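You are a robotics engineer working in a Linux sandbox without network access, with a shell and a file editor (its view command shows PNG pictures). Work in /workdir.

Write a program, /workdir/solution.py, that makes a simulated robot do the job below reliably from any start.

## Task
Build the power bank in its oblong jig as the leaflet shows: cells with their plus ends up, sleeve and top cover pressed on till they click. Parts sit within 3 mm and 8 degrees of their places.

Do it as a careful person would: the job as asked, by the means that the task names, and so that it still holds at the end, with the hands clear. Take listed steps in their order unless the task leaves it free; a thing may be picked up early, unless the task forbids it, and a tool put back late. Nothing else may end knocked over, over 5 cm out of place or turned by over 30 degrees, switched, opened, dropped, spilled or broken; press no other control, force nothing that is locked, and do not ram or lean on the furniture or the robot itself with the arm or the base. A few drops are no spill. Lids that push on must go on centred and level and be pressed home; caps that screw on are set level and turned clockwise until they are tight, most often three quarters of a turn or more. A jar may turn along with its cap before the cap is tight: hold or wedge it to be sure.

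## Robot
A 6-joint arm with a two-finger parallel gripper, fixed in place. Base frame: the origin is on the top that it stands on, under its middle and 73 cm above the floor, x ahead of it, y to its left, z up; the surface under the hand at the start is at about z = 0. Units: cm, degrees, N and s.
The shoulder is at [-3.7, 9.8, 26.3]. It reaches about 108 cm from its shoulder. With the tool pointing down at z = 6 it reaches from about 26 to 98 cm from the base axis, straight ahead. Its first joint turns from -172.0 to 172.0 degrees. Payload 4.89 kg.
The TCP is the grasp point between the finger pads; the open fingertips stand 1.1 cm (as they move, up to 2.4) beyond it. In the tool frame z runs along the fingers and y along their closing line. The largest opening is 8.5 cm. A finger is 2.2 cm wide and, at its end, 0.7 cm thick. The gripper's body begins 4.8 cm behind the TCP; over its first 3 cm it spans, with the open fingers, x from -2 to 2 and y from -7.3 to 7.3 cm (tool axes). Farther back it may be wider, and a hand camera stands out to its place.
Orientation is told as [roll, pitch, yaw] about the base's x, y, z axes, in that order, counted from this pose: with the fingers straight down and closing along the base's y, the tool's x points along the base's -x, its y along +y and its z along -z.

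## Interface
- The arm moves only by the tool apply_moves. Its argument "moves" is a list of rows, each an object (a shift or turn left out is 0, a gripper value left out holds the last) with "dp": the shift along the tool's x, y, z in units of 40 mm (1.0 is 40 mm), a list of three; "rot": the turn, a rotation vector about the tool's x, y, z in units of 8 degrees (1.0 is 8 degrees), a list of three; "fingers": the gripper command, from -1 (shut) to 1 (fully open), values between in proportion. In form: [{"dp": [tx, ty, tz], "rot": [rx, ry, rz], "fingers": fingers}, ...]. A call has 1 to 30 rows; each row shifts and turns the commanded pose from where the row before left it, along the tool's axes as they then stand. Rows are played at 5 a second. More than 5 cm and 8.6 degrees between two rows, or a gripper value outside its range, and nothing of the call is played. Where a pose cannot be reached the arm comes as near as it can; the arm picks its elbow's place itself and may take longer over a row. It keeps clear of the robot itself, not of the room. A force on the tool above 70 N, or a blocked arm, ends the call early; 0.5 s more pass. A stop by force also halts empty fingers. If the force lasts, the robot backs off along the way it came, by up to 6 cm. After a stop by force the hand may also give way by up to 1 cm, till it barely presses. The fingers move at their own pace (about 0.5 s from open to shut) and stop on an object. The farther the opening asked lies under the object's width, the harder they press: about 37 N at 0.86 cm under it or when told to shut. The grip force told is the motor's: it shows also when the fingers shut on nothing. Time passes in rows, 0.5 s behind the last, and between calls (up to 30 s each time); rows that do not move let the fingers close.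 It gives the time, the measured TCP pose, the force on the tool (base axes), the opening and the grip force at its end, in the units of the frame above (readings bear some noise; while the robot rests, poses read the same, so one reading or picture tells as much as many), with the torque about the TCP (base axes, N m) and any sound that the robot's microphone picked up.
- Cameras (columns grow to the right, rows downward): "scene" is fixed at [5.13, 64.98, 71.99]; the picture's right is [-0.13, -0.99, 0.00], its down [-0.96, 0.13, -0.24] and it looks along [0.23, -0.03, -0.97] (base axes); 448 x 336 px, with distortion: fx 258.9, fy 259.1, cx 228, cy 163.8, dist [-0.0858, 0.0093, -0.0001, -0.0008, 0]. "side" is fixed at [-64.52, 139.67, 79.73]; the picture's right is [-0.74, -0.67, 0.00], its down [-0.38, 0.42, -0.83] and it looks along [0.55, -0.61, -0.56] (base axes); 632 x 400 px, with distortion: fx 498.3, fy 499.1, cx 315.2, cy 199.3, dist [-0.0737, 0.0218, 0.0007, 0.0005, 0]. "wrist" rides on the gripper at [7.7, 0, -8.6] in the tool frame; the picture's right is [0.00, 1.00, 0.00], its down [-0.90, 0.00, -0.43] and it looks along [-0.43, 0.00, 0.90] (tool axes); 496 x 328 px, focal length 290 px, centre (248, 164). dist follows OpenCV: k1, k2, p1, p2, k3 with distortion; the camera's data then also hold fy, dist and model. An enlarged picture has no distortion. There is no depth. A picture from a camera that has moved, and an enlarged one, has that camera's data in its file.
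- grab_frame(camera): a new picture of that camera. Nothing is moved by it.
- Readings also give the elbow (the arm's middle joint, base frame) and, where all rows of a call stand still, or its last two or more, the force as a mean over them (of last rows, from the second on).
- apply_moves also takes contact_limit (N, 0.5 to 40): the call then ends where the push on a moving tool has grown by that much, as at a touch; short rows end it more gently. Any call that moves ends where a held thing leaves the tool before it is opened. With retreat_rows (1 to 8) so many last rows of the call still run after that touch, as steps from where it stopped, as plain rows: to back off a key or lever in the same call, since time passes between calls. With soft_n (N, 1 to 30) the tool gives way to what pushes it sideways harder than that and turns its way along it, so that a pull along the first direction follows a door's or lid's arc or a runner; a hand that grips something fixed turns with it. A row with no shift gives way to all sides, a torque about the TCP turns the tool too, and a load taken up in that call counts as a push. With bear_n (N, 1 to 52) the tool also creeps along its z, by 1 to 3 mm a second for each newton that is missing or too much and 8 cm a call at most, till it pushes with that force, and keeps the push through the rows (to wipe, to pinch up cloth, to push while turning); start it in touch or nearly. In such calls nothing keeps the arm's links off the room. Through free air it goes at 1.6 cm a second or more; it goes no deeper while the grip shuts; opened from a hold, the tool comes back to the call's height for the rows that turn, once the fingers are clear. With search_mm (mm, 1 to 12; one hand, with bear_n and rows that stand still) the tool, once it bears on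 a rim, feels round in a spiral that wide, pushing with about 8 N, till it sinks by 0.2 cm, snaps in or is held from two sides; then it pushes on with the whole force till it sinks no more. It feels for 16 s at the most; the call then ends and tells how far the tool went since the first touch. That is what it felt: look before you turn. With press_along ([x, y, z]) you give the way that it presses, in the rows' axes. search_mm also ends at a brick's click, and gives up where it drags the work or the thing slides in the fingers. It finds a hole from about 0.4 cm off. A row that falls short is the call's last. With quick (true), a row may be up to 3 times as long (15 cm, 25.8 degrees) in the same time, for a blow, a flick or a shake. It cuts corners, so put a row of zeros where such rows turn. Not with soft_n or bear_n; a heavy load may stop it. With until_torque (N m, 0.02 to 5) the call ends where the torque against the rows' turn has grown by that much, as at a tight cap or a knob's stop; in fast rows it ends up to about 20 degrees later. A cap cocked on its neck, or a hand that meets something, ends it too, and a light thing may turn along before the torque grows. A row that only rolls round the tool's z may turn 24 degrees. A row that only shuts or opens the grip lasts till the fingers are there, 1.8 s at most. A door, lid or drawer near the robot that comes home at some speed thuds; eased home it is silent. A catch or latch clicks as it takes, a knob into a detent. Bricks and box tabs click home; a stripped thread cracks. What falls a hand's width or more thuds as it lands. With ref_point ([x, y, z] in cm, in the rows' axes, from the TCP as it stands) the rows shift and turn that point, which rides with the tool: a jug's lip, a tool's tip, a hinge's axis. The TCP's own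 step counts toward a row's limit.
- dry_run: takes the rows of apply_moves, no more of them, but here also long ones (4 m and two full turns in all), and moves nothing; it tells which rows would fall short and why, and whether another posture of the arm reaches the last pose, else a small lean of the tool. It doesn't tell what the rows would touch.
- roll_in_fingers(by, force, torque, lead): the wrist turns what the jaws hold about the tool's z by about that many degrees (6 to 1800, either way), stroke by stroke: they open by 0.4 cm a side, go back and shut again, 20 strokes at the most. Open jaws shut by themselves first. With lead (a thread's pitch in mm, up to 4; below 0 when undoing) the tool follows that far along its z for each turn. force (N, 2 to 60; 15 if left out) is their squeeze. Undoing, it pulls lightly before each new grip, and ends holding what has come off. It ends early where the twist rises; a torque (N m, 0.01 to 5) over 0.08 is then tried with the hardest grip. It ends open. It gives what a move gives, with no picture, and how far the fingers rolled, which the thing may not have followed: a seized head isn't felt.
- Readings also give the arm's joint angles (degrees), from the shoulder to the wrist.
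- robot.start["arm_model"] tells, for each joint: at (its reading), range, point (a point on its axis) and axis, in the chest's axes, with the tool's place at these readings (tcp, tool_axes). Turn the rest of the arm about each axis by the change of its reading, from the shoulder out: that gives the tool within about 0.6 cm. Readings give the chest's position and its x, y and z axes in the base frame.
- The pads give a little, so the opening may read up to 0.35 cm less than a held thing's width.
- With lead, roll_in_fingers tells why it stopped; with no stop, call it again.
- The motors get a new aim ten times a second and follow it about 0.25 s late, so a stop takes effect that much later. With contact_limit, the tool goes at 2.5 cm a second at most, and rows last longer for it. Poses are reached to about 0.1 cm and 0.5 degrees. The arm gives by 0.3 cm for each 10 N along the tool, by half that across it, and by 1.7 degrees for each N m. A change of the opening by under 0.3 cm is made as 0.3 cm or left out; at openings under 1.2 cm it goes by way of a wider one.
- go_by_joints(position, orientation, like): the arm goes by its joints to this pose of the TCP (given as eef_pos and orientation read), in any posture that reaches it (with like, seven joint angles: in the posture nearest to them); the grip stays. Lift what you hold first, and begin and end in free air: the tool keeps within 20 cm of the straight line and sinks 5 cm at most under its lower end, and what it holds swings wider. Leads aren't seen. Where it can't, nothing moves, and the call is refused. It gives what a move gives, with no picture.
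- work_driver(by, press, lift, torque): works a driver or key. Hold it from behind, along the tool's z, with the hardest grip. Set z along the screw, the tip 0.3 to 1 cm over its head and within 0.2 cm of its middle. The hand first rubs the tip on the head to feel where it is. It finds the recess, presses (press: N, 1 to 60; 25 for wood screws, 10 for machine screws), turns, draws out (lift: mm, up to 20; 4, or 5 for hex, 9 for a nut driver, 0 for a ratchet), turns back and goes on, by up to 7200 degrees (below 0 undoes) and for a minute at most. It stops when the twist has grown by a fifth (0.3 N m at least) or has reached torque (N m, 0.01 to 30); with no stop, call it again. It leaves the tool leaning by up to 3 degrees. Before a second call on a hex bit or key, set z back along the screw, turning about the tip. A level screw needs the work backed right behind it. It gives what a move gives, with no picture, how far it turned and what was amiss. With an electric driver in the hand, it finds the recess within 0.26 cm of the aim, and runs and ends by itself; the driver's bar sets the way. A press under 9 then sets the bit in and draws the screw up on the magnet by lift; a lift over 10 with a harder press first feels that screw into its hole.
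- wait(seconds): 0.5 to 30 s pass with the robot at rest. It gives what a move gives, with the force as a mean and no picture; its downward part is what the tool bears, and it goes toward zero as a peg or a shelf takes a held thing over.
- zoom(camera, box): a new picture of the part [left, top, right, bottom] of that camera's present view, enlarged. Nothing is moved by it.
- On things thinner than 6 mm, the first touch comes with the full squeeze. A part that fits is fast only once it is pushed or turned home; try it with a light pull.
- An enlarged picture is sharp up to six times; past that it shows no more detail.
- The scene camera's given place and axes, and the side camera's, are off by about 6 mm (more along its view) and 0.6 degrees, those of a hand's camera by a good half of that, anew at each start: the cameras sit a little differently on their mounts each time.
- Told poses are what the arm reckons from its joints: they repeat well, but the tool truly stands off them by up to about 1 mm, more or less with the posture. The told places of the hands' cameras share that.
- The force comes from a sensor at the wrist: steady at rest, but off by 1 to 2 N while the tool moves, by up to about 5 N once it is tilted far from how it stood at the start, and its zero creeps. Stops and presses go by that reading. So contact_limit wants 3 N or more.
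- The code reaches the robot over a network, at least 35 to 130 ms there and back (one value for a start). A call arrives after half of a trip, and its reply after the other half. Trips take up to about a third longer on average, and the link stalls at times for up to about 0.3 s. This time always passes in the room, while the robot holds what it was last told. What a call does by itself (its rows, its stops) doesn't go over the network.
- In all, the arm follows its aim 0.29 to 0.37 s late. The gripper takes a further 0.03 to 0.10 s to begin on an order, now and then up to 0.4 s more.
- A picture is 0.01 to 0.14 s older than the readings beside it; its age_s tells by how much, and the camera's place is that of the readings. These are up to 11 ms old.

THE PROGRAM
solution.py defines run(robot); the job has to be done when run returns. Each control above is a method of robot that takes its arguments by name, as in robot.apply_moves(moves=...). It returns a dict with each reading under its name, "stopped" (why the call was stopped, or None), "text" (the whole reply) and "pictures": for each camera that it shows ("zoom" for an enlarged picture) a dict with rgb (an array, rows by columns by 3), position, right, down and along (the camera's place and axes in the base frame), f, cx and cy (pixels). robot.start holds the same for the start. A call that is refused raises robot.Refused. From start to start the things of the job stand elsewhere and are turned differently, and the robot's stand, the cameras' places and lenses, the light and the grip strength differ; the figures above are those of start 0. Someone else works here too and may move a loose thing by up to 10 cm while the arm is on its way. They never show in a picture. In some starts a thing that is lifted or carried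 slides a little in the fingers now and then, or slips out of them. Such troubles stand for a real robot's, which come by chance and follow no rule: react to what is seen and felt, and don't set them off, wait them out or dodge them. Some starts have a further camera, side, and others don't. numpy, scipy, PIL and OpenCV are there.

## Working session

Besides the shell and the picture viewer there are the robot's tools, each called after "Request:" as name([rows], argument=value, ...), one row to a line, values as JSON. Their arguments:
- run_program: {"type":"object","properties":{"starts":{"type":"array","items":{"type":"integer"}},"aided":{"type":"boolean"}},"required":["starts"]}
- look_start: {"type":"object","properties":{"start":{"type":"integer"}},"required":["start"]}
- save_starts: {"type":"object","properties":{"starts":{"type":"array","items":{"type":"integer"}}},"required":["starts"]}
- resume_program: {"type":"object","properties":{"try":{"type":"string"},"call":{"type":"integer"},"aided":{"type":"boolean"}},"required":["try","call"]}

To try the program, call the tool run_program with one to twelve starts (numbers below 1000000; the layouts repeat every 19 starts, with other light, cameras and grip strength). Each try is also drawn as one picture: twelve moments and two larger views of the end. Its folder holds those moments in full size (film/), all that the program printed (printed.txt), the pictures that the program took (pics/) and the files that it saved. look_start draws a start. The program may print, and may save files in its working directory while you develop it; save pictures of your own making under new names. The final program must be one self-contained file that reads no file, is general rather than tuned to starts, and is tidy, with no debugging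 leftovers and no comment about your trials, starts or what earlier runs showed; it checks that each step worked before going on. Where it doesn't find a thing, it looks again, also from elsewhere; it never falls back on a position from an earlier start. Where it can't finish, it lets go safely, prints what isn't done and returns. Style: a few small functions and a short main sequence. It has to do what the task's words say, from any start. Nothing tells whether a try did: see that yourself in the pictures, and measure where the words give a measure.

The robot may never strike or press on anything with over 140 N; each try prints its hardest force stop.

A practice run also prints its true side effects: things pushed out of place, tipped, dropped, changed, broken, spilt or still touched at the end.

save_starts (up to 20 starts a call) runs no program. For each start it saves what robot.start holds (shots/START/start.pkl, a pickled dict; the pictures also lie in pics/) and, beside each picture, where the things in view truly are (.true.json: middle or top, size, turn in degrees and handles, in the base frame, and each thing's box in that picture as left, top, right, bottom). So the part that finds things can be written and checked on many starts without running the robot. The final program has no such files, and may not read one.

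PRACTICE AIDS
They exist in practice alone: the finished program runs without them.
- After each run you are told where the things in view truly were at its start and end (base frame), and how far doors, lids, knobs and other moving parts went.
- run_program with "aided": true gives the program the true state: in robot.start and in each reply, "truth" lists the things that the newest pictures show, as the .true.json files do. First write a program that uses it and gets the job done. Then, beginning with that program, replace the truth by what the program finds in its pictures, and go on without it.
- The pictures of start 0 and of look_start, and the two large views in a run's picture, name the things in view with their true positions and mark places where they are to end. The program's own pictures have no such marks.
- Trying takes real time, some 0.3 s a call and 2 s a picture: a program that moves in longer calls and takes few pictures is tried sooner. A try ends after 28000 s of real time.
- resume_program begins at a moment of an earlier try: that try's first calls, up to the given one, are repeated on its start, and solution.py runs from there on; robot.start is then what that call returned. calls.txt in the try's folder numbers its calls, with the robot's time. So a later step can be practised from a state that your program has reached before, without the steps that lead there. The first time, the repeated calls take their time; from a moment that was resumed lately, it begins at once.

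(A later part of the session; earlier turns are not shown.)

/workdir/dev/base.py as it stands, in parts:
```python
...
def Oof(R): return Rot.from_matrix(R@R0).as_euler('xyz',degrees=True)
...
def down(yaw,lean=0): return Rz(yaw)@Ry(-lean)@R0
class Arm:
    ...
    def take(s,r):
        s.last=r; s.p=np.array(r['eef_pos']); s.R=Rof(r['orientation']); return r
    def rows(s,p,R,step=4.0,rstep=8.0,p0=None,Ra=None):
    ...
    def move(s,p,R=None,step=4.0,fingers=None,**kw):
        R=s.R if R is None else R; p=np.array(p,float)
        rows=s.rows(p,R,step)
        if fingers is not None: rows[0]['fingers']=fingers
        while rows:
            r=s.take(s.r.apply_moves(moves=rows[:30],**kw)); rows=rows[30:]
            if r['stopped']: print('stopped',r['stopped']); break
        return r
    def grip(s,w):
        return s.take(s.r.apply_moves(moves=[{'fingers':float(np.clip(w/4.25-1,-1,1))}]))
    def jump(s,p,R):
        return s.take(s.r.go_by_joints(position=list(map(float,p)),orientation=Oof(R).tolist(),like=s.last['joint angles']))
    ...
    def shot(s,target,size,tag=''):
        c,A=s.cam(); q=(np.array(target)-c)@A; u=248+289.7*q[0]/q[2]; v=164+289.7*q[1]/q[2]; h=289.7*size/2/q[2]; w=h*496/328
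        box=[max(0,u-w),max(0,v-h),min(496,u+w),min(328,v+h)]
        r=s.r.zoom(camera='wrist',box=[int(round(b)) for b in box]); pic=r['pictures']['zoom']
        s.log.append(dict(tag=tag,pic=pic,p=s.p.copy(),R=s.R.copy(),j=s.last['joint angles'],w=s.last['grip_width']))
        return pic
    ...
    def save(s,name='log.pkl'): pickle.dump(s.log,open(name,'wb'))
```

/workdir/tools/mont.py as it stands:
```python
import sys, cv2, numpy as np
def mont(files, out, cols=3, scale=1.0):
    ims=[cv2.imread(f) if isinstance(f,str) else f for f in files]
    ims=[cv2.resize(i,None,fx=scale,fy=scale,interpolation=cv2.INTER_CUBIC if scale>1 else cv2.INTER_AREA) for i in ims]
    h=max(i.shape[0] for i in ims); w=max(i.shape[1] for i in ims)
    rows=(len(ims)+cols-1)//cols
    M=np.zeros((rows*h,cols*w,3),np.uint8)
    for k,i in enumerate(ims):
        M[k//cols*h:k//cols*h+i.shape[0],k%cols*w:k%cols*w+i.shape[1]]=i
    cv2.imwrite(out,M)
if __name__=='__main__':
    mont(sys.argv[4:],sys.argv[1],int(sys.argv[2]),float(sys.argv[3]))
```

Request:
run_program(starts=[0], aided=true)

```text
start 0: the program ran to its end; ended at 49 s after 38 calls; force stops 0; side effects: none; picture: runs/004_start0/film.png
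truly, at the start (base frame, cm): black bottom cap middle [24.3, 56.6, 0.9], turned -168.0 degrees; yellow cell spacer middle [-2.7, 95.9, 1.1], turned -141.0 degrees; green round cell middle [1.3, 87.6, 3.3], turned 132.0 degrees; green round cell middle [22.5, 75.6, 3.3], turned -137.0 degrees; green round cell middle [28.7, 94.7, 3.3], turned -94.0 degrees; green round cell middle [7.1, 81.8, 3.3], turned 154.0 degrees; green round cell middle [16.8, 52.0, 3.3], turned -45.0 degrees; green round cell middle [-2.6, 84.4, 3.3], turned -177.0 degrees; orange cell spacer middle [13.2, 28.9, 1.4], turned 1.0 degrees; blue contact plate middle [1.5, 42.0, 1.2], turned -90.0 degrees; green converter board middle [0.7, 74.9, 1.1], turned 145.0 degrees; red push cap middle [9.4, 94.8, 1.0], turned 53.0 degrees; white torch lens middle [28.9, 41.8, 0.9], turned 176.0 degrees; teal case sleeve middle [-4.5, 50.1, 2.7], turned 170.0 degrees; black top cover middle [5.7, 53.2, 0.6], turned 113.0 degrees; yellow current meter middle [28.0, 19.7, 5.6], turned -90.0 degrees
truly, at the end (base frame, cm): black bottom cap middle [24.3, 56.6, 0.9], turned -168.0 degrees; yellow cell spacer middle [-2.7, 95.9, 1.1], turned -141.0 degrees; green round cell middle [1.3, 87.6, 3.3], turned 132.0 degrees; green round cell middle [22.5, 75.6, 3.3], turned -137.0 degrees; green round cell middle [28.7, 94.7, 3.3], turned -94.0 degrees; green round cell middle [7.1, 81.8, 3.3], turned 154.0 degrees; green round cell middle [16.8, 52.0, 3.3], turned -45.0 degrees; green round cell middle [-2.6, 84.4, 3.3], turned -177.0 degrees; orange cell spacer middle [13.2, 28.9, 1.4], turned 1.0 degrees; blue contact plate middle [1.5, 42.0, 1.2], turned -90.0 degrees; green converter board middle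 [0.7, 74.9, 1.1], turned 145.0 degrees; red push cap middle [9.4, 94.8, 1.0], turned 53.0 degrees; white torch lens middle [28.9, 41.8, 0.9], turned 176.0 degrees; teal case sleeve middle [-4.5, 50.1, 2.7], turned 170.0 degrees; black top cover middle [5.7, 53.2, 0.6], turned 113.0 degrees; wooden cell block middle [17.0, 86.0, 0.8], turned -90.0 degrees
0.628058671951294 time: 2.9
eef_pos: [14.96, 62.0, 30.03]
orientation: [-0.2, 0.3, 80.1]
ft_force: [0.5, -0.4, -0.3]
moment: [0.07, 0.07, 0.01]
grip_width: 8.52
grip_force: 0.1
joint angles: [69.5, 19.3, 0.0, 88.8, 107.8, 90.2, -10.6]
elbow: [10.32, 13.39, 66.4]
joints allow a turn about the tool's z of: [180.0, -160.0]
chest position: [-0.01, 0.01, 26.3]
chest axes: [[1.0, 0.0, 0.0], [0.0, 1.0, 0.0], [0.0, 0.0, 1.0]] [] ['stopped', 'text', 'time', 'eef_pos', 'orientation', 'ft_force', 'moment', 'grip_width', 'grip_force', 'joint angles', 'elbow', "joints allow a turn about the tool's z of", 'chest position', 'chest axes', 'truth', 'pictures']
0.21184778213500977 [15.04, 61.98, 30.02] [0.4, -0.3, 80.1] 3.9
0.20738887786865234 [14.95, 62.0, 30.02] [-0.1, -0.3, 79.6] 4.8
0.22584176063537598 [15.05, 61.98, 29.9] [-0.1, 0.2, 80.1] 5.7
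0.29620933532714844 6.6 []
0.20750832557678223 time: 7.6
eef_pos: [14.99, 63.94, 30.0]
orientation: [-0.2, 0.2, 85.2]
ft_force: [0.3, 0.5, 0.3]
moment: [-0.07, 0.05, 0.01]
grip_width: 8.52
grip_force: 0.0
joint angles: [70.1, 21.8, 0.0, 85.3, 107.0, 90.2, -15.1]
elbow: [10.71, 15.09, 65.8]
chest position: [-0.01, 0.01, 26.3]
chest axes: [[1.0, 0.0, 0.0], [0.0, 1.0, 0.0], [0.0, 0.0, 1.0]]
0.3074300289154053 taken ['stopped', 'text', 'taken', 'truth', 'pictures']
black bottom cap 0.24266386032104492 0.2288978099822998 8.8
black bottom cap 0.535419225692749 0.33585405349731445 11.7
black top cover 0.5680835247039795 0.2882802486419678 14.9
black top cover 0.5130317211151123 0.336230993270874 17.8
green converter board 0.576106071472168 0.22784185409545898 20.8
green converter board 0.5497169494628906 0.34259676933288574 23.6
blue contact plate 0.4717693328857422 0.22722482681274414 26.3
blue contact plate 0.5283918380737305 0.31244850158691406 29.3
orange cell spacer 0.5291125774383545 0.2518782615661621 31.9
orange cell spacer 0.6497118473052979 0.3301510810852051 35.1
teal case sleeve 0.8460760116577148 0.2516210079193115 38.8
teal case sleeve 0.6582062244415283 0.3527998924255371 41.6
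white torch lens 0.5230672359466553 0.2615091800689697 43.9
white torch lens 0.5951008796691895 0.33479738235473633 46.8
green round cell it found no way there; nothing moved
green round cell 0.47804760932922363 0.2427682876586914 49.2
```

```bash
cd /workdir; ls runs/004_start0 runs/004_start0/pics | head -60; python3 tools/mont.py tmp/a.png 4 1 $(ls runs/004_start0/pics/*zoom.png)
```

```text
runs/004_start0:
calls.txt
film
film.png
log.pkl
pics
printed.txt
solution.py

runs/004_start0/pics:
000_scene.json
000_scene.png
000_side.json
000_side.png
000_wrist.json
000_wrist.png
008_wrist.json
008_wrist.png
010_zoom.json
010_zoom.png
013_zoom.json
013_zoom.png
015_zoom.json
015_zoom.png
018_zoom.json
018_zoom.png
020_zoom.json
020_zoom.png
023_zoom.json
023_zoom.png
025_zoom.json
025_zoom.png
028_zoom.json
028_zoom.png
030_zoom.json
030_zoom.png
033_zoom.json
033_zoom.png
035_zoom.json
035_zoom.png
038_zoom.json
038_zoom.png
040_zoom.json
040_zoom.png
043_zoom.json
043_zoom.png
046_zoom.json
046_zoom.png
```

View /workdir/tmp/a.png

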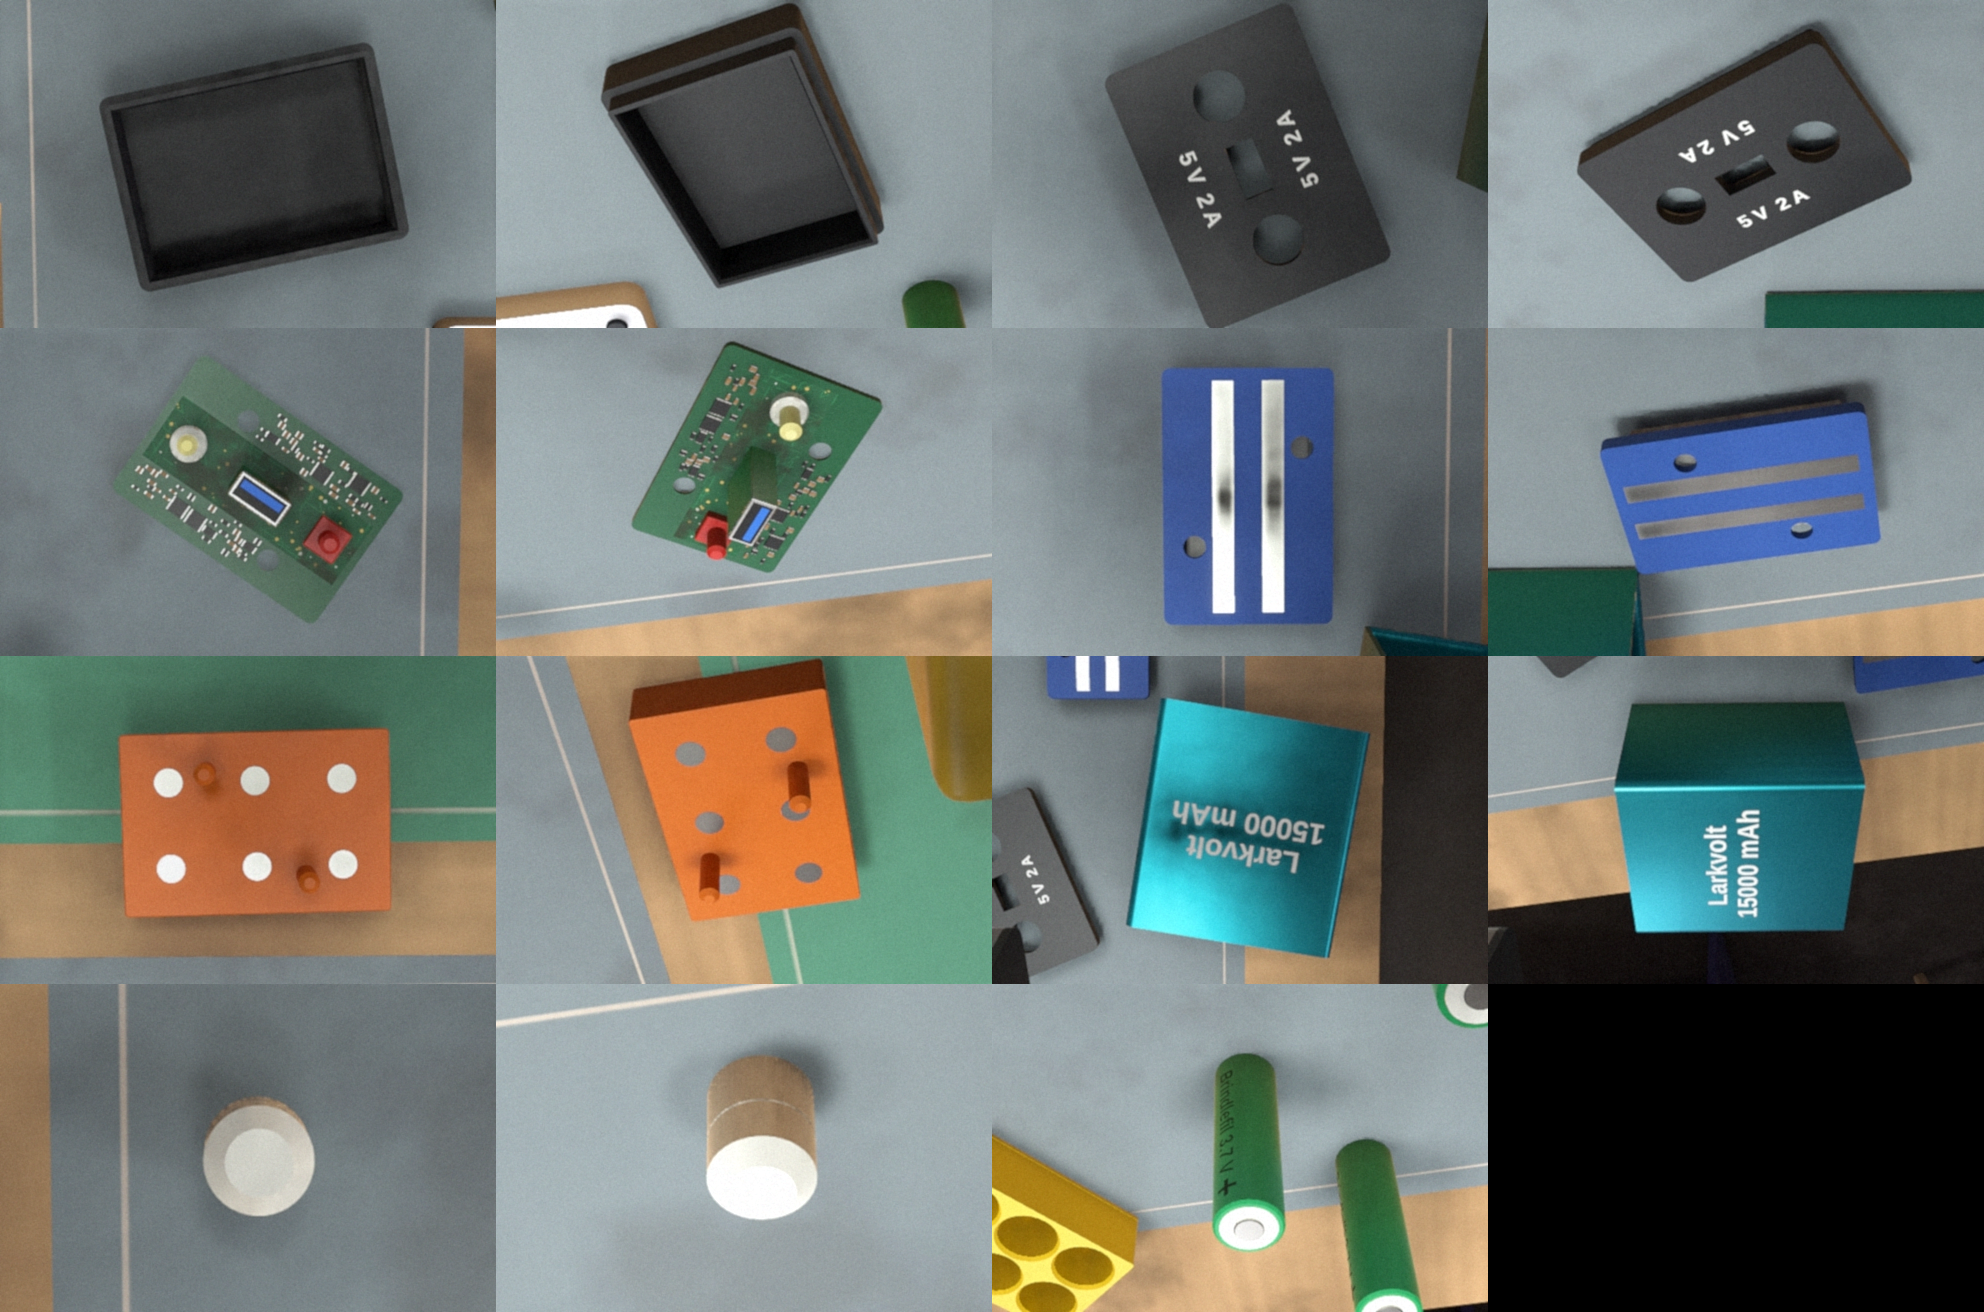

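```bash
cd /workdir; cat dev/base.py > solution.py; cat >> solution.py <<'EOF'
def run(robot):
    a=Arm(robot)
    def sh(tag,r): print(tag, r['time'], r['eef_pos'], r['orientation'], r['ft_force'], r['grip_width'], r['stopped'])
    sh('move',a.move([15,62,20],down(80)))
    for i in range(3): sh('zero',a.take(robot.apply_moves(moves=[{}])))
    sh('wait',a.take(robot.wait(seconds=1)))
    for i in range(8): sh('y+.2mm',a.take(robot.apply_moves(moves=[{'dp':[0,0.005,0]}])))
    for i in range(4): sh('y-1mm',a.take(robot.apply_moves(moves=[{'dp':[0,-0.025,0]}])))
    for i in range(4): sh('z+1cm',a.take(robot.apply_moves(moves=[{'dp':[0,0,0.25]}])))
    for i in range(4): sh('z+2mm',a.take(robot.apply_moves(moves=[{'dp':[0,0,0.05]}])))
    for i in range(4): sh('rx .2',a.take(robot.apply_moves(moves=[{'rot':[0.025,0,0]}])))
    for i in range(3): sh('z-1cm cl',a.take(robot.apply_moves(moves=[{'dp':[0,0,-0.25]}],contact_limit=5)))
    for i in range(3): sh('jump',a.jump([15,62,20],down(80)))
    for i in range(2): sh('zero',a.take(robot.apply_moves(moves=[{}])))
    sh('jump',a.jump([15,42,20],down(0)))
    sh('jump',a.jump([22,45,8],down(0)))
    for w in (8.5,6,4,2,0):
        sh('grip',a.grip(w))
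        sh('touch',a.move([22,45,0],down(0),step=0.3 if w==8.5 else 0.1,contact_limit=4))
        sh('wait',a.take(robot.wait(seconds=0.5)))
        sh('up',a.move([22,45,3.2],down(0)))
    print(a.last['text'])
EOF
```

```text
(no output)
```

Request:
run_program(starts=[0])

```text
start 0: the program ran to its end; ended at 74 s after 59 calls; force stops 0; side effects: none; picture: runs/005_start0/film.png
truly, at the start (base frame, cm): black bottom cap middle [24.3, 56.6, 0.9], turned -168.0 degrees; yellow cell spacer middle [-2.7, 95.9, 1.1], turned -141.0 degrees; green round cell middle [1.3, 87.6, 3.3], turned 132.0 degrees; green round cell middle [22.5, 75.6, 3.3], turned -137.0 degrees; green round cell middle [28.7, 94.7, 3.3], turned -94.0 degrees; green round cell middle [7.1, 81.8, 3.3], turned 154.0 degrees; green round cell middle [16.8, 52.0, 3.3], turned -45.0 degrees; green round cell middle [-2.6, 84.4, 3.3], turned -177.0 degrees; orange cell spacer middle [13.2, 28.9, 1.4], turned 1.0 degrees; blue contact plate middle [1.5, 42.0, 1.2], turned -90.0 degrees; green converter board middle [0.7, 74.9, 1.1], turned 145.0 degrees; red push cap middle [9.4, 94.8, 1.0], turned 53.0 degrees; white torch lens middle [28.9, 41.8, 0.9], turned 176.0 degrees; teal case sleeve middle [-4.5, 50.1, 2.7], turned 170.0 degrees; black top cover middle [5.7, 53.2, 0.6], turned 113.0 degrees; yellow current meter middle [28.0, 19.7, 5.6], turned -90.0 degrees
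truly, at the end (base frame, cm): black bottom cap middle [24.3, 56.6, 0.9], turned -168.0 degrees; yellow cell spacer middle [-2.7, 95.9, 1.1], turned -141.0 degrees; green round cell middle [1.3, 87.6, 3.3], turned 132.0 degrees; green round cell middle [22.5, 75.6, 3.3], turned -137.0 degrees; green round cell middle [28.7, 94.7, 3.3], turned -94.0 degrees; green round cell middle [7.1, 81.8, 3.3], turned 154.0 degrees; green round cell middle [16.8, 52.0, 3.3], turned -45.0 degrees; green round cell middle [-2.6, 84.4, 3.3], turned -177.0 degrees; orange cell spacer middle [13.2, 28.9, 1.4], turned 1.0 degrees; blue contact plate middle [1.5, 42.0, 1.2], turned -90.0 degrees; green converter board middle [0.7, 74.9, 1.1], turned 145.0 degrees; red push cap middle [9.4, 94.8, 1.0], turned 53.0 degrees; white torch lens middle [28.9, 41.8, 0.9], turned 176.0 degrees; teal case sleeve middle [-4.5, 50.1, 2.7], turned 170.0 degrees; black top cover middle [5.7, 53.2, 0.6], turned 113.0 degrees; white spacer block middle [10.0, 42.0, 0.5], turned -90.0 degrees
0] [0.2, 0.4, 2.1] 6.0 stopped in row 16: the force on the tool changed by as much as was asked; the commanded pose now lies on the row's line, as far along as the tool got
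wait 55.4 [22.0, 45.04, 1.9] [-0.2, 0.1, 0.0] [0.9, 0.3, 1.8] 6.0 None
up 56.3 [21.97, 44.92, 3.2] [0.3, 0.0, 0.0] [0.3, 0.2, -0.9] 6.0 None
grip 57.4 [21.97, 44.93, 3.2] [0.3, 0.0, 0.0] [0.2, 0.2, -0.9] 4.0 None
stopped stopped in row 12: the force on the tool changed by as much as was asked; the commanded pose now lies on the row's line, as far along as the tool got
touch 60.3 [21.96, 44.93, 2.25] [0.2, 0.0, 0.0] [-0.2, 0.4, 1.4] 4.0 stopped in row 12: the force on the tool changed by as much as was asked; the commanded pose now lies on the row's line, as far along as the tool got
wait 61.4 [21.96, 44.93, 2.26] [0.3, 0.0, 0.0] [0.1, 0.3, 1.2] 4.0 None
up 62.3 [22.04, 45.02, 3.18] [-0.2, 0.1, 0.0] [0.4, 0.3, 0.4] 4.0 None
grip 63.4 [22.03, 45.02, 3.18] [-0.2, 0.1, 0.0] [0.3, 0.5, -0.2] 2.0 None
stopped stopped in row 10: the force on the tool changed by as much as was asked; the commanded pose now lies on the row's line, as far along as the tool got
touch 66.0 [22.06, 45.04, 2.41] [-0.2, 0.1, 0.0] [0.6, -0.1, 0.5] 2.0 stopped in row 10: the force on the tool changed by as much as was asked; the commanded pose now lies on the row's line, as far along as the tool got
wait 67.0 [22.06, 45.05, 2.41] [-0.2, 0.1, 0.0] [0.6, 0.0, 0.2] 2.0 None
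up 67.9 [21.92, 44.93, 3.19] [-0.2, 0.1, 0.0] [0.4, -0.1, -0.3] 2.0 None
grip 69.1 [21.94, 44.95, 3.21] [-0.1, 0.0, 0.0] [0.6, 0.3, 0.3] 0.0 None
stopped stopped in row 10: the force on the tool changed by as much as was asked; the commanded pose now lies on the row's line, as far along as the tool got
touch 71.7 [21.95, 44.97, 2.4] [-0.1, 0.0, 0.0] [0.5, 0.5, 0.3] 0.0 stopped in row 10: the force on the tool changed by as much as was asked; the commanded pose now lies on the row's line, as far along as the tool got
wait 72.7 [21.95, 44.97, 2.4] [-0.1, 0.0, 0.0] [0.3, 0.5, 0.4] 0.0 None
up 73.6 [22.01, 44.97, 3.15] [-0.1, 0.0, 0.0] [0.7, 0.7, 0.1] 0.0 None
time: 73.6
eef_pos: [22.01, 44.97, 3.15]
orientation: [-0.1, 0.0, 0.0]
ft_force: [0.7, 0.7, 0.1]
moment: [-0.1, 0.11, -0.01]
grip_width: 0.0
grip_force: 28.0
joint angles: [54.2, 28.9, 0.0, 128.1, 156.9, 90.1, 54.2]
elbow: [17.51, 17.11, 63.49]
joints allow a turn about the tool's z of: [120.0, -230.0]
chest position: [-0.01, 0.01, 26.3]
chest axes: [[1.0, 0.0, 0.0], [0.0, 1.0, 0.0], [0.0, 0.0, 1.0]]
```

```bash
cd /workdir; cat $(ls -d runs/* | tail -1)/printed.txt
```

```text
move 2.9 [14.95, 62.03, 20.01] [0.2, 0.2, 80.1] [0.6, -0.6, -0.1] 8.52 None
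zero 3.9 [14.96, 62.03, 20.03] [0.3, 0.1, 80.1] [0.2, -0.4, 0.2] 8.52 None
zero 4.8 [14.96, 62.03, 20.03] [0.2, 0.1, 80.1] [0.6, -0.3, -0.4] 8.52 None
zero 5.7 [14.96, 62.03, 20.03] [0.2, 0.1, 80.1] [0.5, -0.4, -0.3] 8.52 None
wait 7.2 [14.96, 62.03, 20.03] [0.2, 0.1, 80.1] [0.5, -0.6, 0.0] 8.52 None
y+.2mm 8.2 [14.96, 62.03, 20.03] [0.2, 0.1, 80.1] [0.5, -0.5, 0.0] 8.52 None
y+.2mm 9.1 [14.96, 62.03, 20.03] [0.2, 0.1, 80.1] [0.7, -0.4, -0.3] 8.52 None
y+.2mm 10.0 [14.96, 62.03, 20.03] [0.2, 0.1, 80.1] [0.6, -0.3, 0.0] 8.52 None
y+.2mm 10.9 [14.96, 62.03, 20.03] [0.2, 0.1, 80.1] [0.2, -0.2, 0.5] 8.52 None
y+.2mm 11.8 [14.86, 62.04, 20.01] [0.2, 0.1, 80.1] [0.7, -0.6, 0.2] 8.52 None
y+.2mm 12.8 [14.86, 62.04, 20.01] [0.2, 0.1, 80.1] [0.4, -0.6, -0.1] 8.52 None
y+.2mm 13.7 [14.86, 62.04, 20.01] [0.2, 0.1, 80.1] [0.6, -0.9, 0.1] 8.52 None
y+.2mm 14.6 [14.86, 62.04, 20.01] [0.2, 0.1, 80.1] [0.6, -0.7, -0.3] 8.52 None
y-1mm 15.5 [14.94, 62.03, 20.02] [0.3, 0.1, 80.1] [0.5, -0.5, -0.2] 8.52 None
y-1mm 16.4 [15.02, 62.02, 20.0] [0.3, 0.1, 80.1] [0.1, 0.0, 0.3] 8.52 None
y-1mm 17.4 [15.12, 62.02, 20.0] [0.3, 0.1, 80.1] [0.6, -0.1, 0.6] 8.52 None
y-1mm 18.3 [15.22, 62.0, 19.99] [0.3, 0.1, 80.1] [1.0, 0.1, 0.3] 8.52 None
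z+1cm 19.2 [15.24, 61.99, 19.0] [0.2, 0.1, 80.1] [0.2, 0.6, 0.0] 8.52 None
z+1cm 20.1 [15.21, 61.97, 18.01] [0.3, 0.2, 80.1] [0.1, 0.3, 0.4] 8.52 None
z+1cm 21.0 [15.2, 61.99, 16.98] [0.3, 0.1, 80.1] [0.9, 0.4, 0.5] 8.52 None
z+1cm 21.9 [15.24, 61.99, 16.03] [0.2, 0.1, 80.1] [0.1, -0.5, 0.3] 8.52 None
z+2mm 22.9 [15.23, 61.99, 15.82] [0.2, 0.1, 80.1] [0.7, 0.2, 1.3] 8.52 None
z+2mm 23.8 [15.24, 61.98, 15.59] [0.3, 0.1, 80.1] [0.2, 0.8, 1.1] 8.52 None
z+2mm 24.7 [15.21, 62.0, 15.38] [0.3, 0.1, 80.1] [-0.3, 0.8, 1.3] 8.52 None
z+2mm 25.6 [15.22, 62.01, 15.17] [0.3, 0.1, 80.1] [0.8, 0.9, 0.7] 8.52 None
rx .2 26.5 [15.22, 62.01, 15.16] [-0.3, 0.1, 80.0] [0.4, 1.2, 0.1] 8.52 None
rx .2 27.5 [15.21, 62.01, 15.16] [-0.2, 0.1, 80.1] [0.6, 1.1, 0.0] 8.52 None
rx .2 28.4 [15.21, 62.01, 15.16] [-0.2, 0.1, 80.1] [0.4, 1.1, 0.0] 8.52 None
rx .2 29.3 [15.21, 62.01, 15.16] [-0.8, 0.1, 80.0] [0.5, 0.9, 0.1] 8.52 None
z-1cm cl 30.4 [15.22, 62.0, 16.15] [-0.8, 0.0, 80.1] [0.7, -0.2, -0.4] 8.52 None
z-1cm cl 31.5 [15.21, 61.95, 17.16] [-0.8, 0.1, 80.1] [0.3, 0.5, -0.2] 8.52 None
z-1cm cl 32.6 [15.19, 61.95, 18.19] [-0.8, 0.1, 80.1] [0.6, 0.9, -0.1] 8.52 None
jump 33.6 [15.03, 61.99, 19.99] [0.1, 0.0, 80.1] [0.7, 0.6, -0.9] 8.52 None
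jump 34.5 [15.02, 61.98, 20.03] [0.1, 0.0, 80.1] [1.0, 0.7, -0.9] 8.52 None
jump 35.5 [15.02, 61.97, 20.02] [0.1, 0.0, 80.1] [1.1, 0.7, -0.7] 8.52 None
zero 36.4 [15.02, 61.98, 20.02] [0.1, 0.0, 80.1] [1.2, 0.8, -1.0] 8.52 None
zero 37.3 [15.02, 61.97, 20.02] [0.1, 0.0, 80.1] [1.2, 0.7, -0.7] 8.52 None
jump 39.6 [15.01, 42.04, 20.01] [-0.1, 0.0, -0.1] [-0.5, 0.1, 0.2] 8.52 None
jump 40.9 [22.01, 44.97, 8.05] [-0.3, 0.2, 0.0] [-0.1, 0.3, 0.6] 8.52 None
grip 41.8 [22.01, 44.96, 8.05] [-0.2, 0.0, 0.0] [0.2, 0.2, 0.5] 8.52 None
stopped stopped in row 25: the force on the tool changed by as much as was asked; the commanded pose now lies on the row's line, as far along as the tool got
touch 47.5 [22.01, 45.04, 1.11] [0.1, 0.0, 0.0] [0.9, 0.5, 1.3] 8.52 stopped in row 25: the force on the tool changed by as much as was asked; the commanded pose now lies on the row's line, as far along as the tool got
wait 48.5 [22.01, 45.03, 1.12] [0.2, 0.0, 0.0] [1.1, 0.6, 1.0] 8.52 None
up 49.4 [22.02, 44.99, 3.17] [0.3, 0.0, 0.0] [0.0, 0.2, 0.6] 8.52 None
grip 50.6 [22.0, 44.97, 3.17] [0.3, 0.0, 0.0] [0.2, -0.1, 0.2] 6.0 None
stopped stopped in row 16: the force on the tool changed by as much as was asked; the commanded pose now lies on the row's line, as far along as the tool got
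touch 54.3 [22.0, 45.04, 1.9] [-0.2, 0.1, 0.0] [0.2, 0.4, 2.1] 6.0 stopped in row 16: the force on the tool changed by as much as was asked; the commanded pose now lies on the row's line, as far along as the tool got
wait 55.4 [22.0, 45.04, 1.9] [-0.2, 0.1, 0.0] [0.9, 0.3, 1.8] 6.0 None
up 56.3 [21.97, 44.92, 3.2] [0.3, 0.0, 0.0] [0.3, 0.2, -0.9] 6.0 None
grip 57.4 [21.97, 44.93, 3.2] [0.3, 0.0, 0.0] [0.2, 0.2, -0.9] 4.0 None
stopped stopped in row 12: the force on the tool changed by as much as was asked; the commanded pose now lies on the row's line, as far along as the tool got
touch 60.3 [21.96, 44.93, 2.25] [0.2, 0.0, 0.0] [-0.2, 0.4, 1.4] 4.0 stopped in row 12: the force on the tool changed by as much as was asked; the commanded pose now lies on the row's line, as far along as the tool got
wait 61.4 [21.96, 44.93, 2.26] [0.3, 0.0, 0.0] [0.1, 0.3, 1.2] 4.0 None
up 62.3 [22.04, 45.02, 3.18] [-0.2, 0.1, 0.0] [0.4, 0.3, 0.4] 4.0 None
grip 63.4 [22.03, 45.02, 3.18] [-0.2, 0.1, 0.0] [0.3, 0.5, -0.2] 2.0 None
stopped stopped in row 10: the force on the tool changed by as much as was asked; the commanded pose now lies on the row's line, as far along as the tool got
touch 66.0 [22.06, 45.04, 2.41] [-0.2, 0.1, 0.0] [0.6, -0.1, 0.5] 2.0 stopped in row 10: the force on the tool changed by as much as was asked; the commanded pose now lies on the row's line, as far along as the tool got
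wait 67.0 [22.06, 45.05, 2.41] [-0.2, 0.1, 0.0] [0.6, 0.0, 0.2] 2.0 None
up 67.9 [21.92, 44.93, 3.19] [-0.2, 0.1, 0.0] [0.4, -0.1, -0.3] 2.0 None
grip 69.1 [21.94, 44.95, 3.21] [-0.1, 0.0, 0.0] [0.6, 0.3, 0.3] 0.0 None
stopped stopped in row 10: the force on the tool changed by as much as was asked; the commanded pose now lies on the row's line, as far along as the tool got
touch 71.7 [21.95, 44.97, 2.4] [-0.1, 0.0, 0.0] [0.5, 0.5, 0.3] 0.0 stopped in row 10: the force on the tool changed by as much as was asked; the commanded pose now lies on the row's line, as far along as the tool got
wait 72.7 [21.95, 44.97, 2.4] [-0.1, 0.0, 0.0] [0.3, 0.5, 0.4] 0.0 None
up 73.6 [22.01, 44.97, 3.15] [-0.1, 0.0, 0.0] [0.7, 0.7, 0.1] 0.0 None
time: 73.6
eef_pos: [22.01, 44.97, 3.15]
orientation: [-0.1, 0.0, 0.0]
ft_force: [0.7, 0.7, 0.1]
moment: [-0.1, 0.11, -0.01]
grip_width: 0.0
grip_force: 28.0
joint angles: [54.2, 28.9, 0.0, 128.1, 156.9, 90.1, 54.2]
elbow: [17.51, 17.11, 63.49]
joints allow a turn about the tool's z of: [120.0, -230.0]
chest position: [-0.01, 0.01, 26.3]
chest axes: [[1.0, 0.0, 0.0], [0.0, 1.0, 0.0], [0.0, 0.0, 1.0]]
```

```bash
cd /workdir; cat > tools/ov3.py <<'EOF'
import json, glob, pickle, numpy as np
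for i in range(19):
    s=pickle.load(open(f'shots/{i}/start.pkl','rb'))
    m=s['arm_model']; P=np.array(m['point']); A=np.array(m['axis'])
    n=A[1]
    def inpl(v): return np.linalg.norm(v-n*(v@n))
    th={}
    for f in glob.glob(f'shots/{i}/pics/*.true.json'):
        for t in json.load(open(f))['things']:
            th[(t['name'],tuple(t['centre']))]=t
    far=[]
    for k,t in th.items():
        c=np.array(t['centre'][:2])-P[0,:2]; d=np.hypot(*c); b=np.degrees(np.arctan2(c[1],c[0]))
        if d>90: far.append(f"{k[0].split()[0][:3]}.{k[0].split()[-1]} d{d:.0f} off{abs((t['yaw']-b-90+90)%180-90):.0f}")
    print(i,P[0],s['chest position'],np.round([inpl(P[3]-P[1]),inpl(P[4]-P[3]),np.linalg.norm(P[5]-P[4]),(P[5]-P[0])@n,np.linalg.norm(m['tcp']-P[5])],2),'; '.join(far))
EOF
python3 tools/ov3.py
```

```text
0 [6. 0. 0.] [-0.01, 0.01, 26.3] [42.5  39.2  12.69 13.4  26.19] yel.spacer d96 off34; gre.cell d97 off81; red.cap d95 off55
1 [6. 0. 0.] [-0.0, -0.02, 26.29] [42.5  39.2  12.7  13.4  26.19] yel.spacer d98 off58; gre.cell d91 off64
2 [6. 0. 0.] [-0.01, -0.0, 26.3] [42.51 39.2  12.7  13.4  26.19] whi.lens d95 off60; tea.sleeve d103 off32; bla.cover d92 off81
3 [6. 0. 0.] [0.0, -0.0, 26.29] [42.5  39.2  12.7  13.4  26.19] blu.plate d103 off67; gre.board d96 off46; red.cap d95 off33; tea.sleeve d106 off24
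4 [6. 0. 0.] [-0.01, -0.0, 26.29] [42.5  39.2  12.7  13.4  26.19] whi.lens d94 off30; tea.sleeve d100 off21
5 [6. 0. 0.] [-0.01, -0.0, 26.3] [42.51 39.2  12.7  13.4  26.19] red.cap d95 off34; whi.lens d93 off43
6 [6. 0. 0.] [0.0, 0.01, 26.29] [42.5  39.2  12.71 13.4  26.19] yel.spacer d99 off34; gre.cell d91 off45; gre.cell d93 off20; gre.cell d96 off32
7 [6. 0. 0.] [-0.01, 0.02, 26.3] [42.5  39.19 12.7  13.4  26.19] yel.spacer d93 off3; gre.cell d98 off55; gre.cell d93 off62
8 [6. 0. 0.] [-0.02, 0.0, 26.31] [42.5  39.2  12.71 13.4  26.19] whi.lens d101 off9; tea.sleeve d98 off50
9 [6. 0. 0.] [0.02, 0.0, 26.32] [42.5  39.2  12.7  13.4  26.19] yel.spacer d97 off19; gre.cell d97 off77
10 [6. 0. 0.] [0.0, -0.0, 26.3] [42.5  39.2  12.7  13.41 26.19] blu.plate d95 off70; gre.board d101 off6
11 [6. 0. 0.] [-0.02, 0.01, 26.3] [42.51 39.19 12.71 13.4  26.19] ora.spacer d97 off15; blu.plate d96 off86
12 [6. 0. 0.] [0.0, -0.01, 26.3] [42.5  39.2  12.7  13.4  26.19] whi.lens d100 off49
13 [6. 0. 0.] [0.0, 0.0, 26.3] [42.5  39.19 12.7  13.4  26.19] red.cap d91 off54; whi.lens d99 off83
14 [6. 0. 0.] [0.01, 0.0, 26.28] [42.51 39.21 12.7  13.4  26.19] whi.lens d98 off25
15 [6. 0. 0.] [-0.0, 0.0, 26.28] [42.5  39.2  12.7  13.4  26.19] blu.plate d96 off84; red.cap d102 off63; tea.sleeve d104 off67
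16 [6. 0. 0.] [-0.01, -0.01, 26.3] [42.5  39.2  12.7  13.4  26.19] whi.lens d98 off67; tea.sleeve d98 off46
17 [6. 0. 0.] [-0.0, -0.01, 26.33] [42.5  39.2  12.7  13.4  26.19] blu.plate d95 off86; tea.sleeve d100 off65
18 [6. 0. 0.] [-0.0, 0.02, 26.31] [42.5 39.2 12.7 13.4 26.2] whi.lens d100 off55; tea.sleeve d96 off65; bla.cover d99 off56
```

```bash
cd /workdir; cat >> dev/base.py <<'EOF'
def ik(p,R):
    z=R[:,2]; W=p-24.2*z-[6,0,26.3]; rho=np.hypot(W[0],W[1])
    if rho<14: return None
    q1=np.arctan2(W[1],W[0])-np.arcsin(13.4/rho)
    e=np.array([np.cos(q1),np.sin(q1),0]); n=np.array([-np.sin(q1),np.cos(q1),0])
    a=np.cross(z,n); a/=np.linalg.norm(a); P=W-10*a; r,h=P@e,P[2]
    c=(r*r+h*h-42.5**2-39.2**2)/(2*42.5*39.2)
    if abs(c)>1: return None
    q3=np.arccos(c); q2=np.arctan2(r,h)-np.arctan2(39.2*np.sin(q3),42.5+39.2*c)
    q4=q2+q3+np.arctan2(a[2],a@e); q5=np.arccos(z@n); y0=np.cross(a,z)
    q6=np.arctan2(R[:,1]@np.cross(z,y0),R[:,1]@y0)
    return np.degrees([q1,q2,0,q3,q4,q5,q6])
def settle(s,p,R,n=3):
    for i in range(n):
        rv=Rot.from_matrix(s.R.T@R).as_rotvec(degrees=True); d=s.R.T@(p-s.p)
        print('   res',np.round(p-s.p,2),np.round(rv,1))
        w=np.array([0,0,1.5]); Rm=s.R@Rot.from_rotvec(rv+w,degrees=True).as_matrix(); pm=p-R[:,2]*.3
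        s.take(s.r.apply_moves(moves=s.rows(pm,Rm)+s.rows(p,R,p0=pm,Ra=Rm)+[{}]))
    print('   res',np.round(p-s.p,2),np.round(Rot.from_matrix(s.R.T@R).as_rotvec(degrees=True),1))
def viewpose(target,yaw,dist,lean=0):
    R=down(yaw,lean); a=np.radians(25.6)
    return np.array(target)-R@(np.array([7.7,0,-8.6])+dist*np.array([-np.sin(a),0,np.cos(a)])),R
def look(a,target,yaw,dist,lean,size,tag):
    p,R=viewpose(target,yaw,dist,lean); q=ik(p,R)
    if q is None or abs(q[6])>172 or q[3]<5 or q[3]>160: print('skip',tag,yaw); return
    try: a.take(a.r.go_by_joints(position=p.tolist(),orientation=Oof(R).tolist(),like=q.tolist()))
    except a.r.Refused as e: print('refused',tag,yaw,e,q); return
    if np.abs(np.array(a.last['joint angles'])-q).max()>1.5: print('IK',np.round(q,1),a.last['joint angles'])
    a.take(a.r.wait(seconds=0.5))
    return a.shot(target,size,tag)
EOF
cat dev/base.py > solution.py; cat >> solution.py <<'EOF'
def run(robot):
    a=Arm(robot)
    a.move(a.p+[0,0,10]); a.jump([68,17,30],down(0))
    for p,R in [([68,17,20],down(0)),([60,10,15],down(50,10))]:
        a.jump(p,R); settle(a,np.array(p,float),R)
    for yaw in (-135,-90,-45,0,45,90,135):
        for dist,lean in ((24,-10),(34,10)):
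            look(a,[68,17,1],yaw,dist,lean,14,'jig')
    T={}
    for t in robot.start['truth']: T.setdefault(t['name'],t)
    for n,size in [('black bottom cap',9),('black top cover',9),('green converter board',8),('blue contact plate',8),('orange cell spacer',8),('teal case sleeve',13),('yellow cell spacer',8),('red push cap',4),('green round cell',9)]:
        c=np.array(T[n]['centre']); y=T[n]['yaw']; print(n,c,y)
        for yaw in ((y+90)%180-90,(y+180)%180-90):
            look(a,c,yaw,24,-25,size,n)
            look(a,c,yaw,32,25,size*.7,n)
    a.save()
EOF
```

```text
(no output)
```

Request:
run_program(starts=[12], aided=true)

```text
start 12: the program ran to its end; ended at 180 s after 151 calls; force stops 0; side effects: none; picture: runs/006_start12/film.png
truly, at the start (base frame, cm): black bottom cap middle [62.4, -0.7, 0.9], turned 11.0 degrees; yellow cell spacer middle [46.2, 38.8, 1.1], turned -26.0 degrees; green round cell middle [52.9, -7.4, 3.3], turned 155.0 degrees; green round cell middle [43.3, 4.5, 3.3], turned -26.0 degrees; green round cell middle [52.9, 7.4, 3.3], turned 103.0 degrees; green round cell middle [50.5, 26.5, 3.3], turned -58.0 degrees; green round cell middle [75.0, 9.7, 3.3], turned -175.0 degrees; green round cell middle [38.2, 16.0, 3.3], turned -129.0 degrees; orange cell spacer middle [74.4, 0.5, 1.4], turned 108.0 degrees; blue contact plate middle [84.5, 4.3, 1.2], turned 18.0 degrees; green converter board middle [58.3, 5.3, 1.1], turned 164.0 degrees; red push cap middle [50.6, 1.7, 1.0], turned -85.0 degrees; white torch lens middle [105.4, 8.7, 0.9], turned -36.0 degrees; teal case sleeve middle [90.3, 20.6, 2.7], turned -93.0 degrees; black top cover middle [75.8, 25.4, 0.6], turned 25.0 degrees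; wooden cell block middle [49.0, 17.0, 0.8], turned 0.0 degrees
truly, at the end (base frame, cm): black bottom cap middle [62.4, -0.7, 0.9], turned 11.0 degrees; yellow cell spacer middle [46.2, 38.8, 1.1], turned -26.0 degrees; green round cell middle [52.9, -7.4, 3.3], turned 155.0 degrees; green round cell middle [43.3, 4.5, 3.3], turned -26.0 degrees; green round cell middle [52.9, 7.4, 3.3], turned 103.0 degrees; green round cell middle [50.5, 26.5, 3.3], turned -58.0 degrees; green round cell middle [75.0, 9.7, 3.3], turned -175.0 degrees; green round cell middle [38.2, 16.0, 3.3], turned -129.0 degrees; orange cell spacer middle [74.4, 0.5, 1.4], turned 108.0 degrees; blue contact plate middle [84.5, 4.3, 1.2], turned 18.0 degrees; green converter board middle [58.3, 5.3, 1.1], turned 164.0 degrees; red push cap middle [50.6, 1.7, 1.0], turned -85.0 degrees; white torch lens middle [105.4, 8.7, 0.9], turned -36.0 degrees; teal case sleeve middle [90.3, 20.6, 2.7], turned -93.0 degrees; black top cover middle [75.8, 25.4, 0.6], turned 25.0 degrees; wooden cell block middle [49.0, 17.0, 0.8], turned 0.0 degrees
   res [ 0.04  0.01 -0.01] [ 0.1  0.  -0.1]
   res [-0.03 -0.01  0.  ] [0.1 0.1 0. ]
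   res [-0.03 -0.02  0.03] [-0.3  0.   0.2]
   res [-0.03 -0.01 -0.03] [-0.   0.1 -0.2]
   res [0.01 0.05 0.01] [-0.   0.1 -0.1]
   res [ 0.01 -0.03 -0.03] [ 0.1 -0.  -0. ]
   res [ 0.01 -0.02  0.  ] [ 0.1  0.  -0.1]
   res [-0.07  0.02  0.03] [ 0.1 -0.   0.2]
black bottom cap [62.4 -0.7  0.9] 11.0
black top cover [75.8 25.4  0.6] 25.0
green converter board [58.3  5.3  1.1] 164.0
blue contact plate [84.5  4.3  1.2] 18.0
skip blue contact plate 18.0
orange cell spacer [74.4  0.5  1.4] 108.0
teal case sleeve [90.3 20.6  2.7] -93.0
skip teal case sleeve -3.0
yellow cell spacer [46.2 38.8  1.1] -26.0
red push cap [50.6  1.7  1. ] -85.0
skip red push cap 5.0
green round cell [52.9 -7.4  3.3] 155.0
```

```bash
cd /workdir; D=$(ls -d runs/* | tail -1); cat $D/printed.txt;  python3 tools/mont.py tmp/a.png 5 0.7 $(ls $D/pics/*zoom.png | head -14)
```

```text
   res [ 0.04  0.01 -0.01] [ 0.1  0.  -0.1]
   res [-0.03 -0.01  0.  ] [0.1 0.1 0. ]
   res [-0.03 -0.02  0.03] [-0.3  0.   0.2]
   res [-0.03 -0.01 -0.03] [-0.   0.1 -0.2]
   res [0.01 0.05 0.01] [-0.   0.1 -0.1]
   res [ 0.01 -0.03 -0.03] [ 0.1 -0.  -0. ]
   res [ 0.01 -0.02  0.  ] [ 0.1  0.  -0.1]
   res [-0.07  0.02  0.03] [ 0.1 -0.   0.2]
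black bottom cap [62.4 -0.7  0.9] 11.0
black top cover [75.8 25.4  0.6] 25.0
green converter board [58.3  5.3  1.1] 164.0
blue contact plate [84.5  4.3  1.2] 18.0
skip blue contact plate 18.0
orange cell spacer [74.4  0.5  1.4] 108.0
teal case sleeve [90.3 20.6  2.7] -93.0
skip teal case sleeve -3.0
yellow cell spacer [46.2 38.8  1.1] -26.0
red push cap [50.6  1.7  1. ] -85.0
skip red push cap 5.0
green round cell [52.9 -7.4  3.3] 155.0
```

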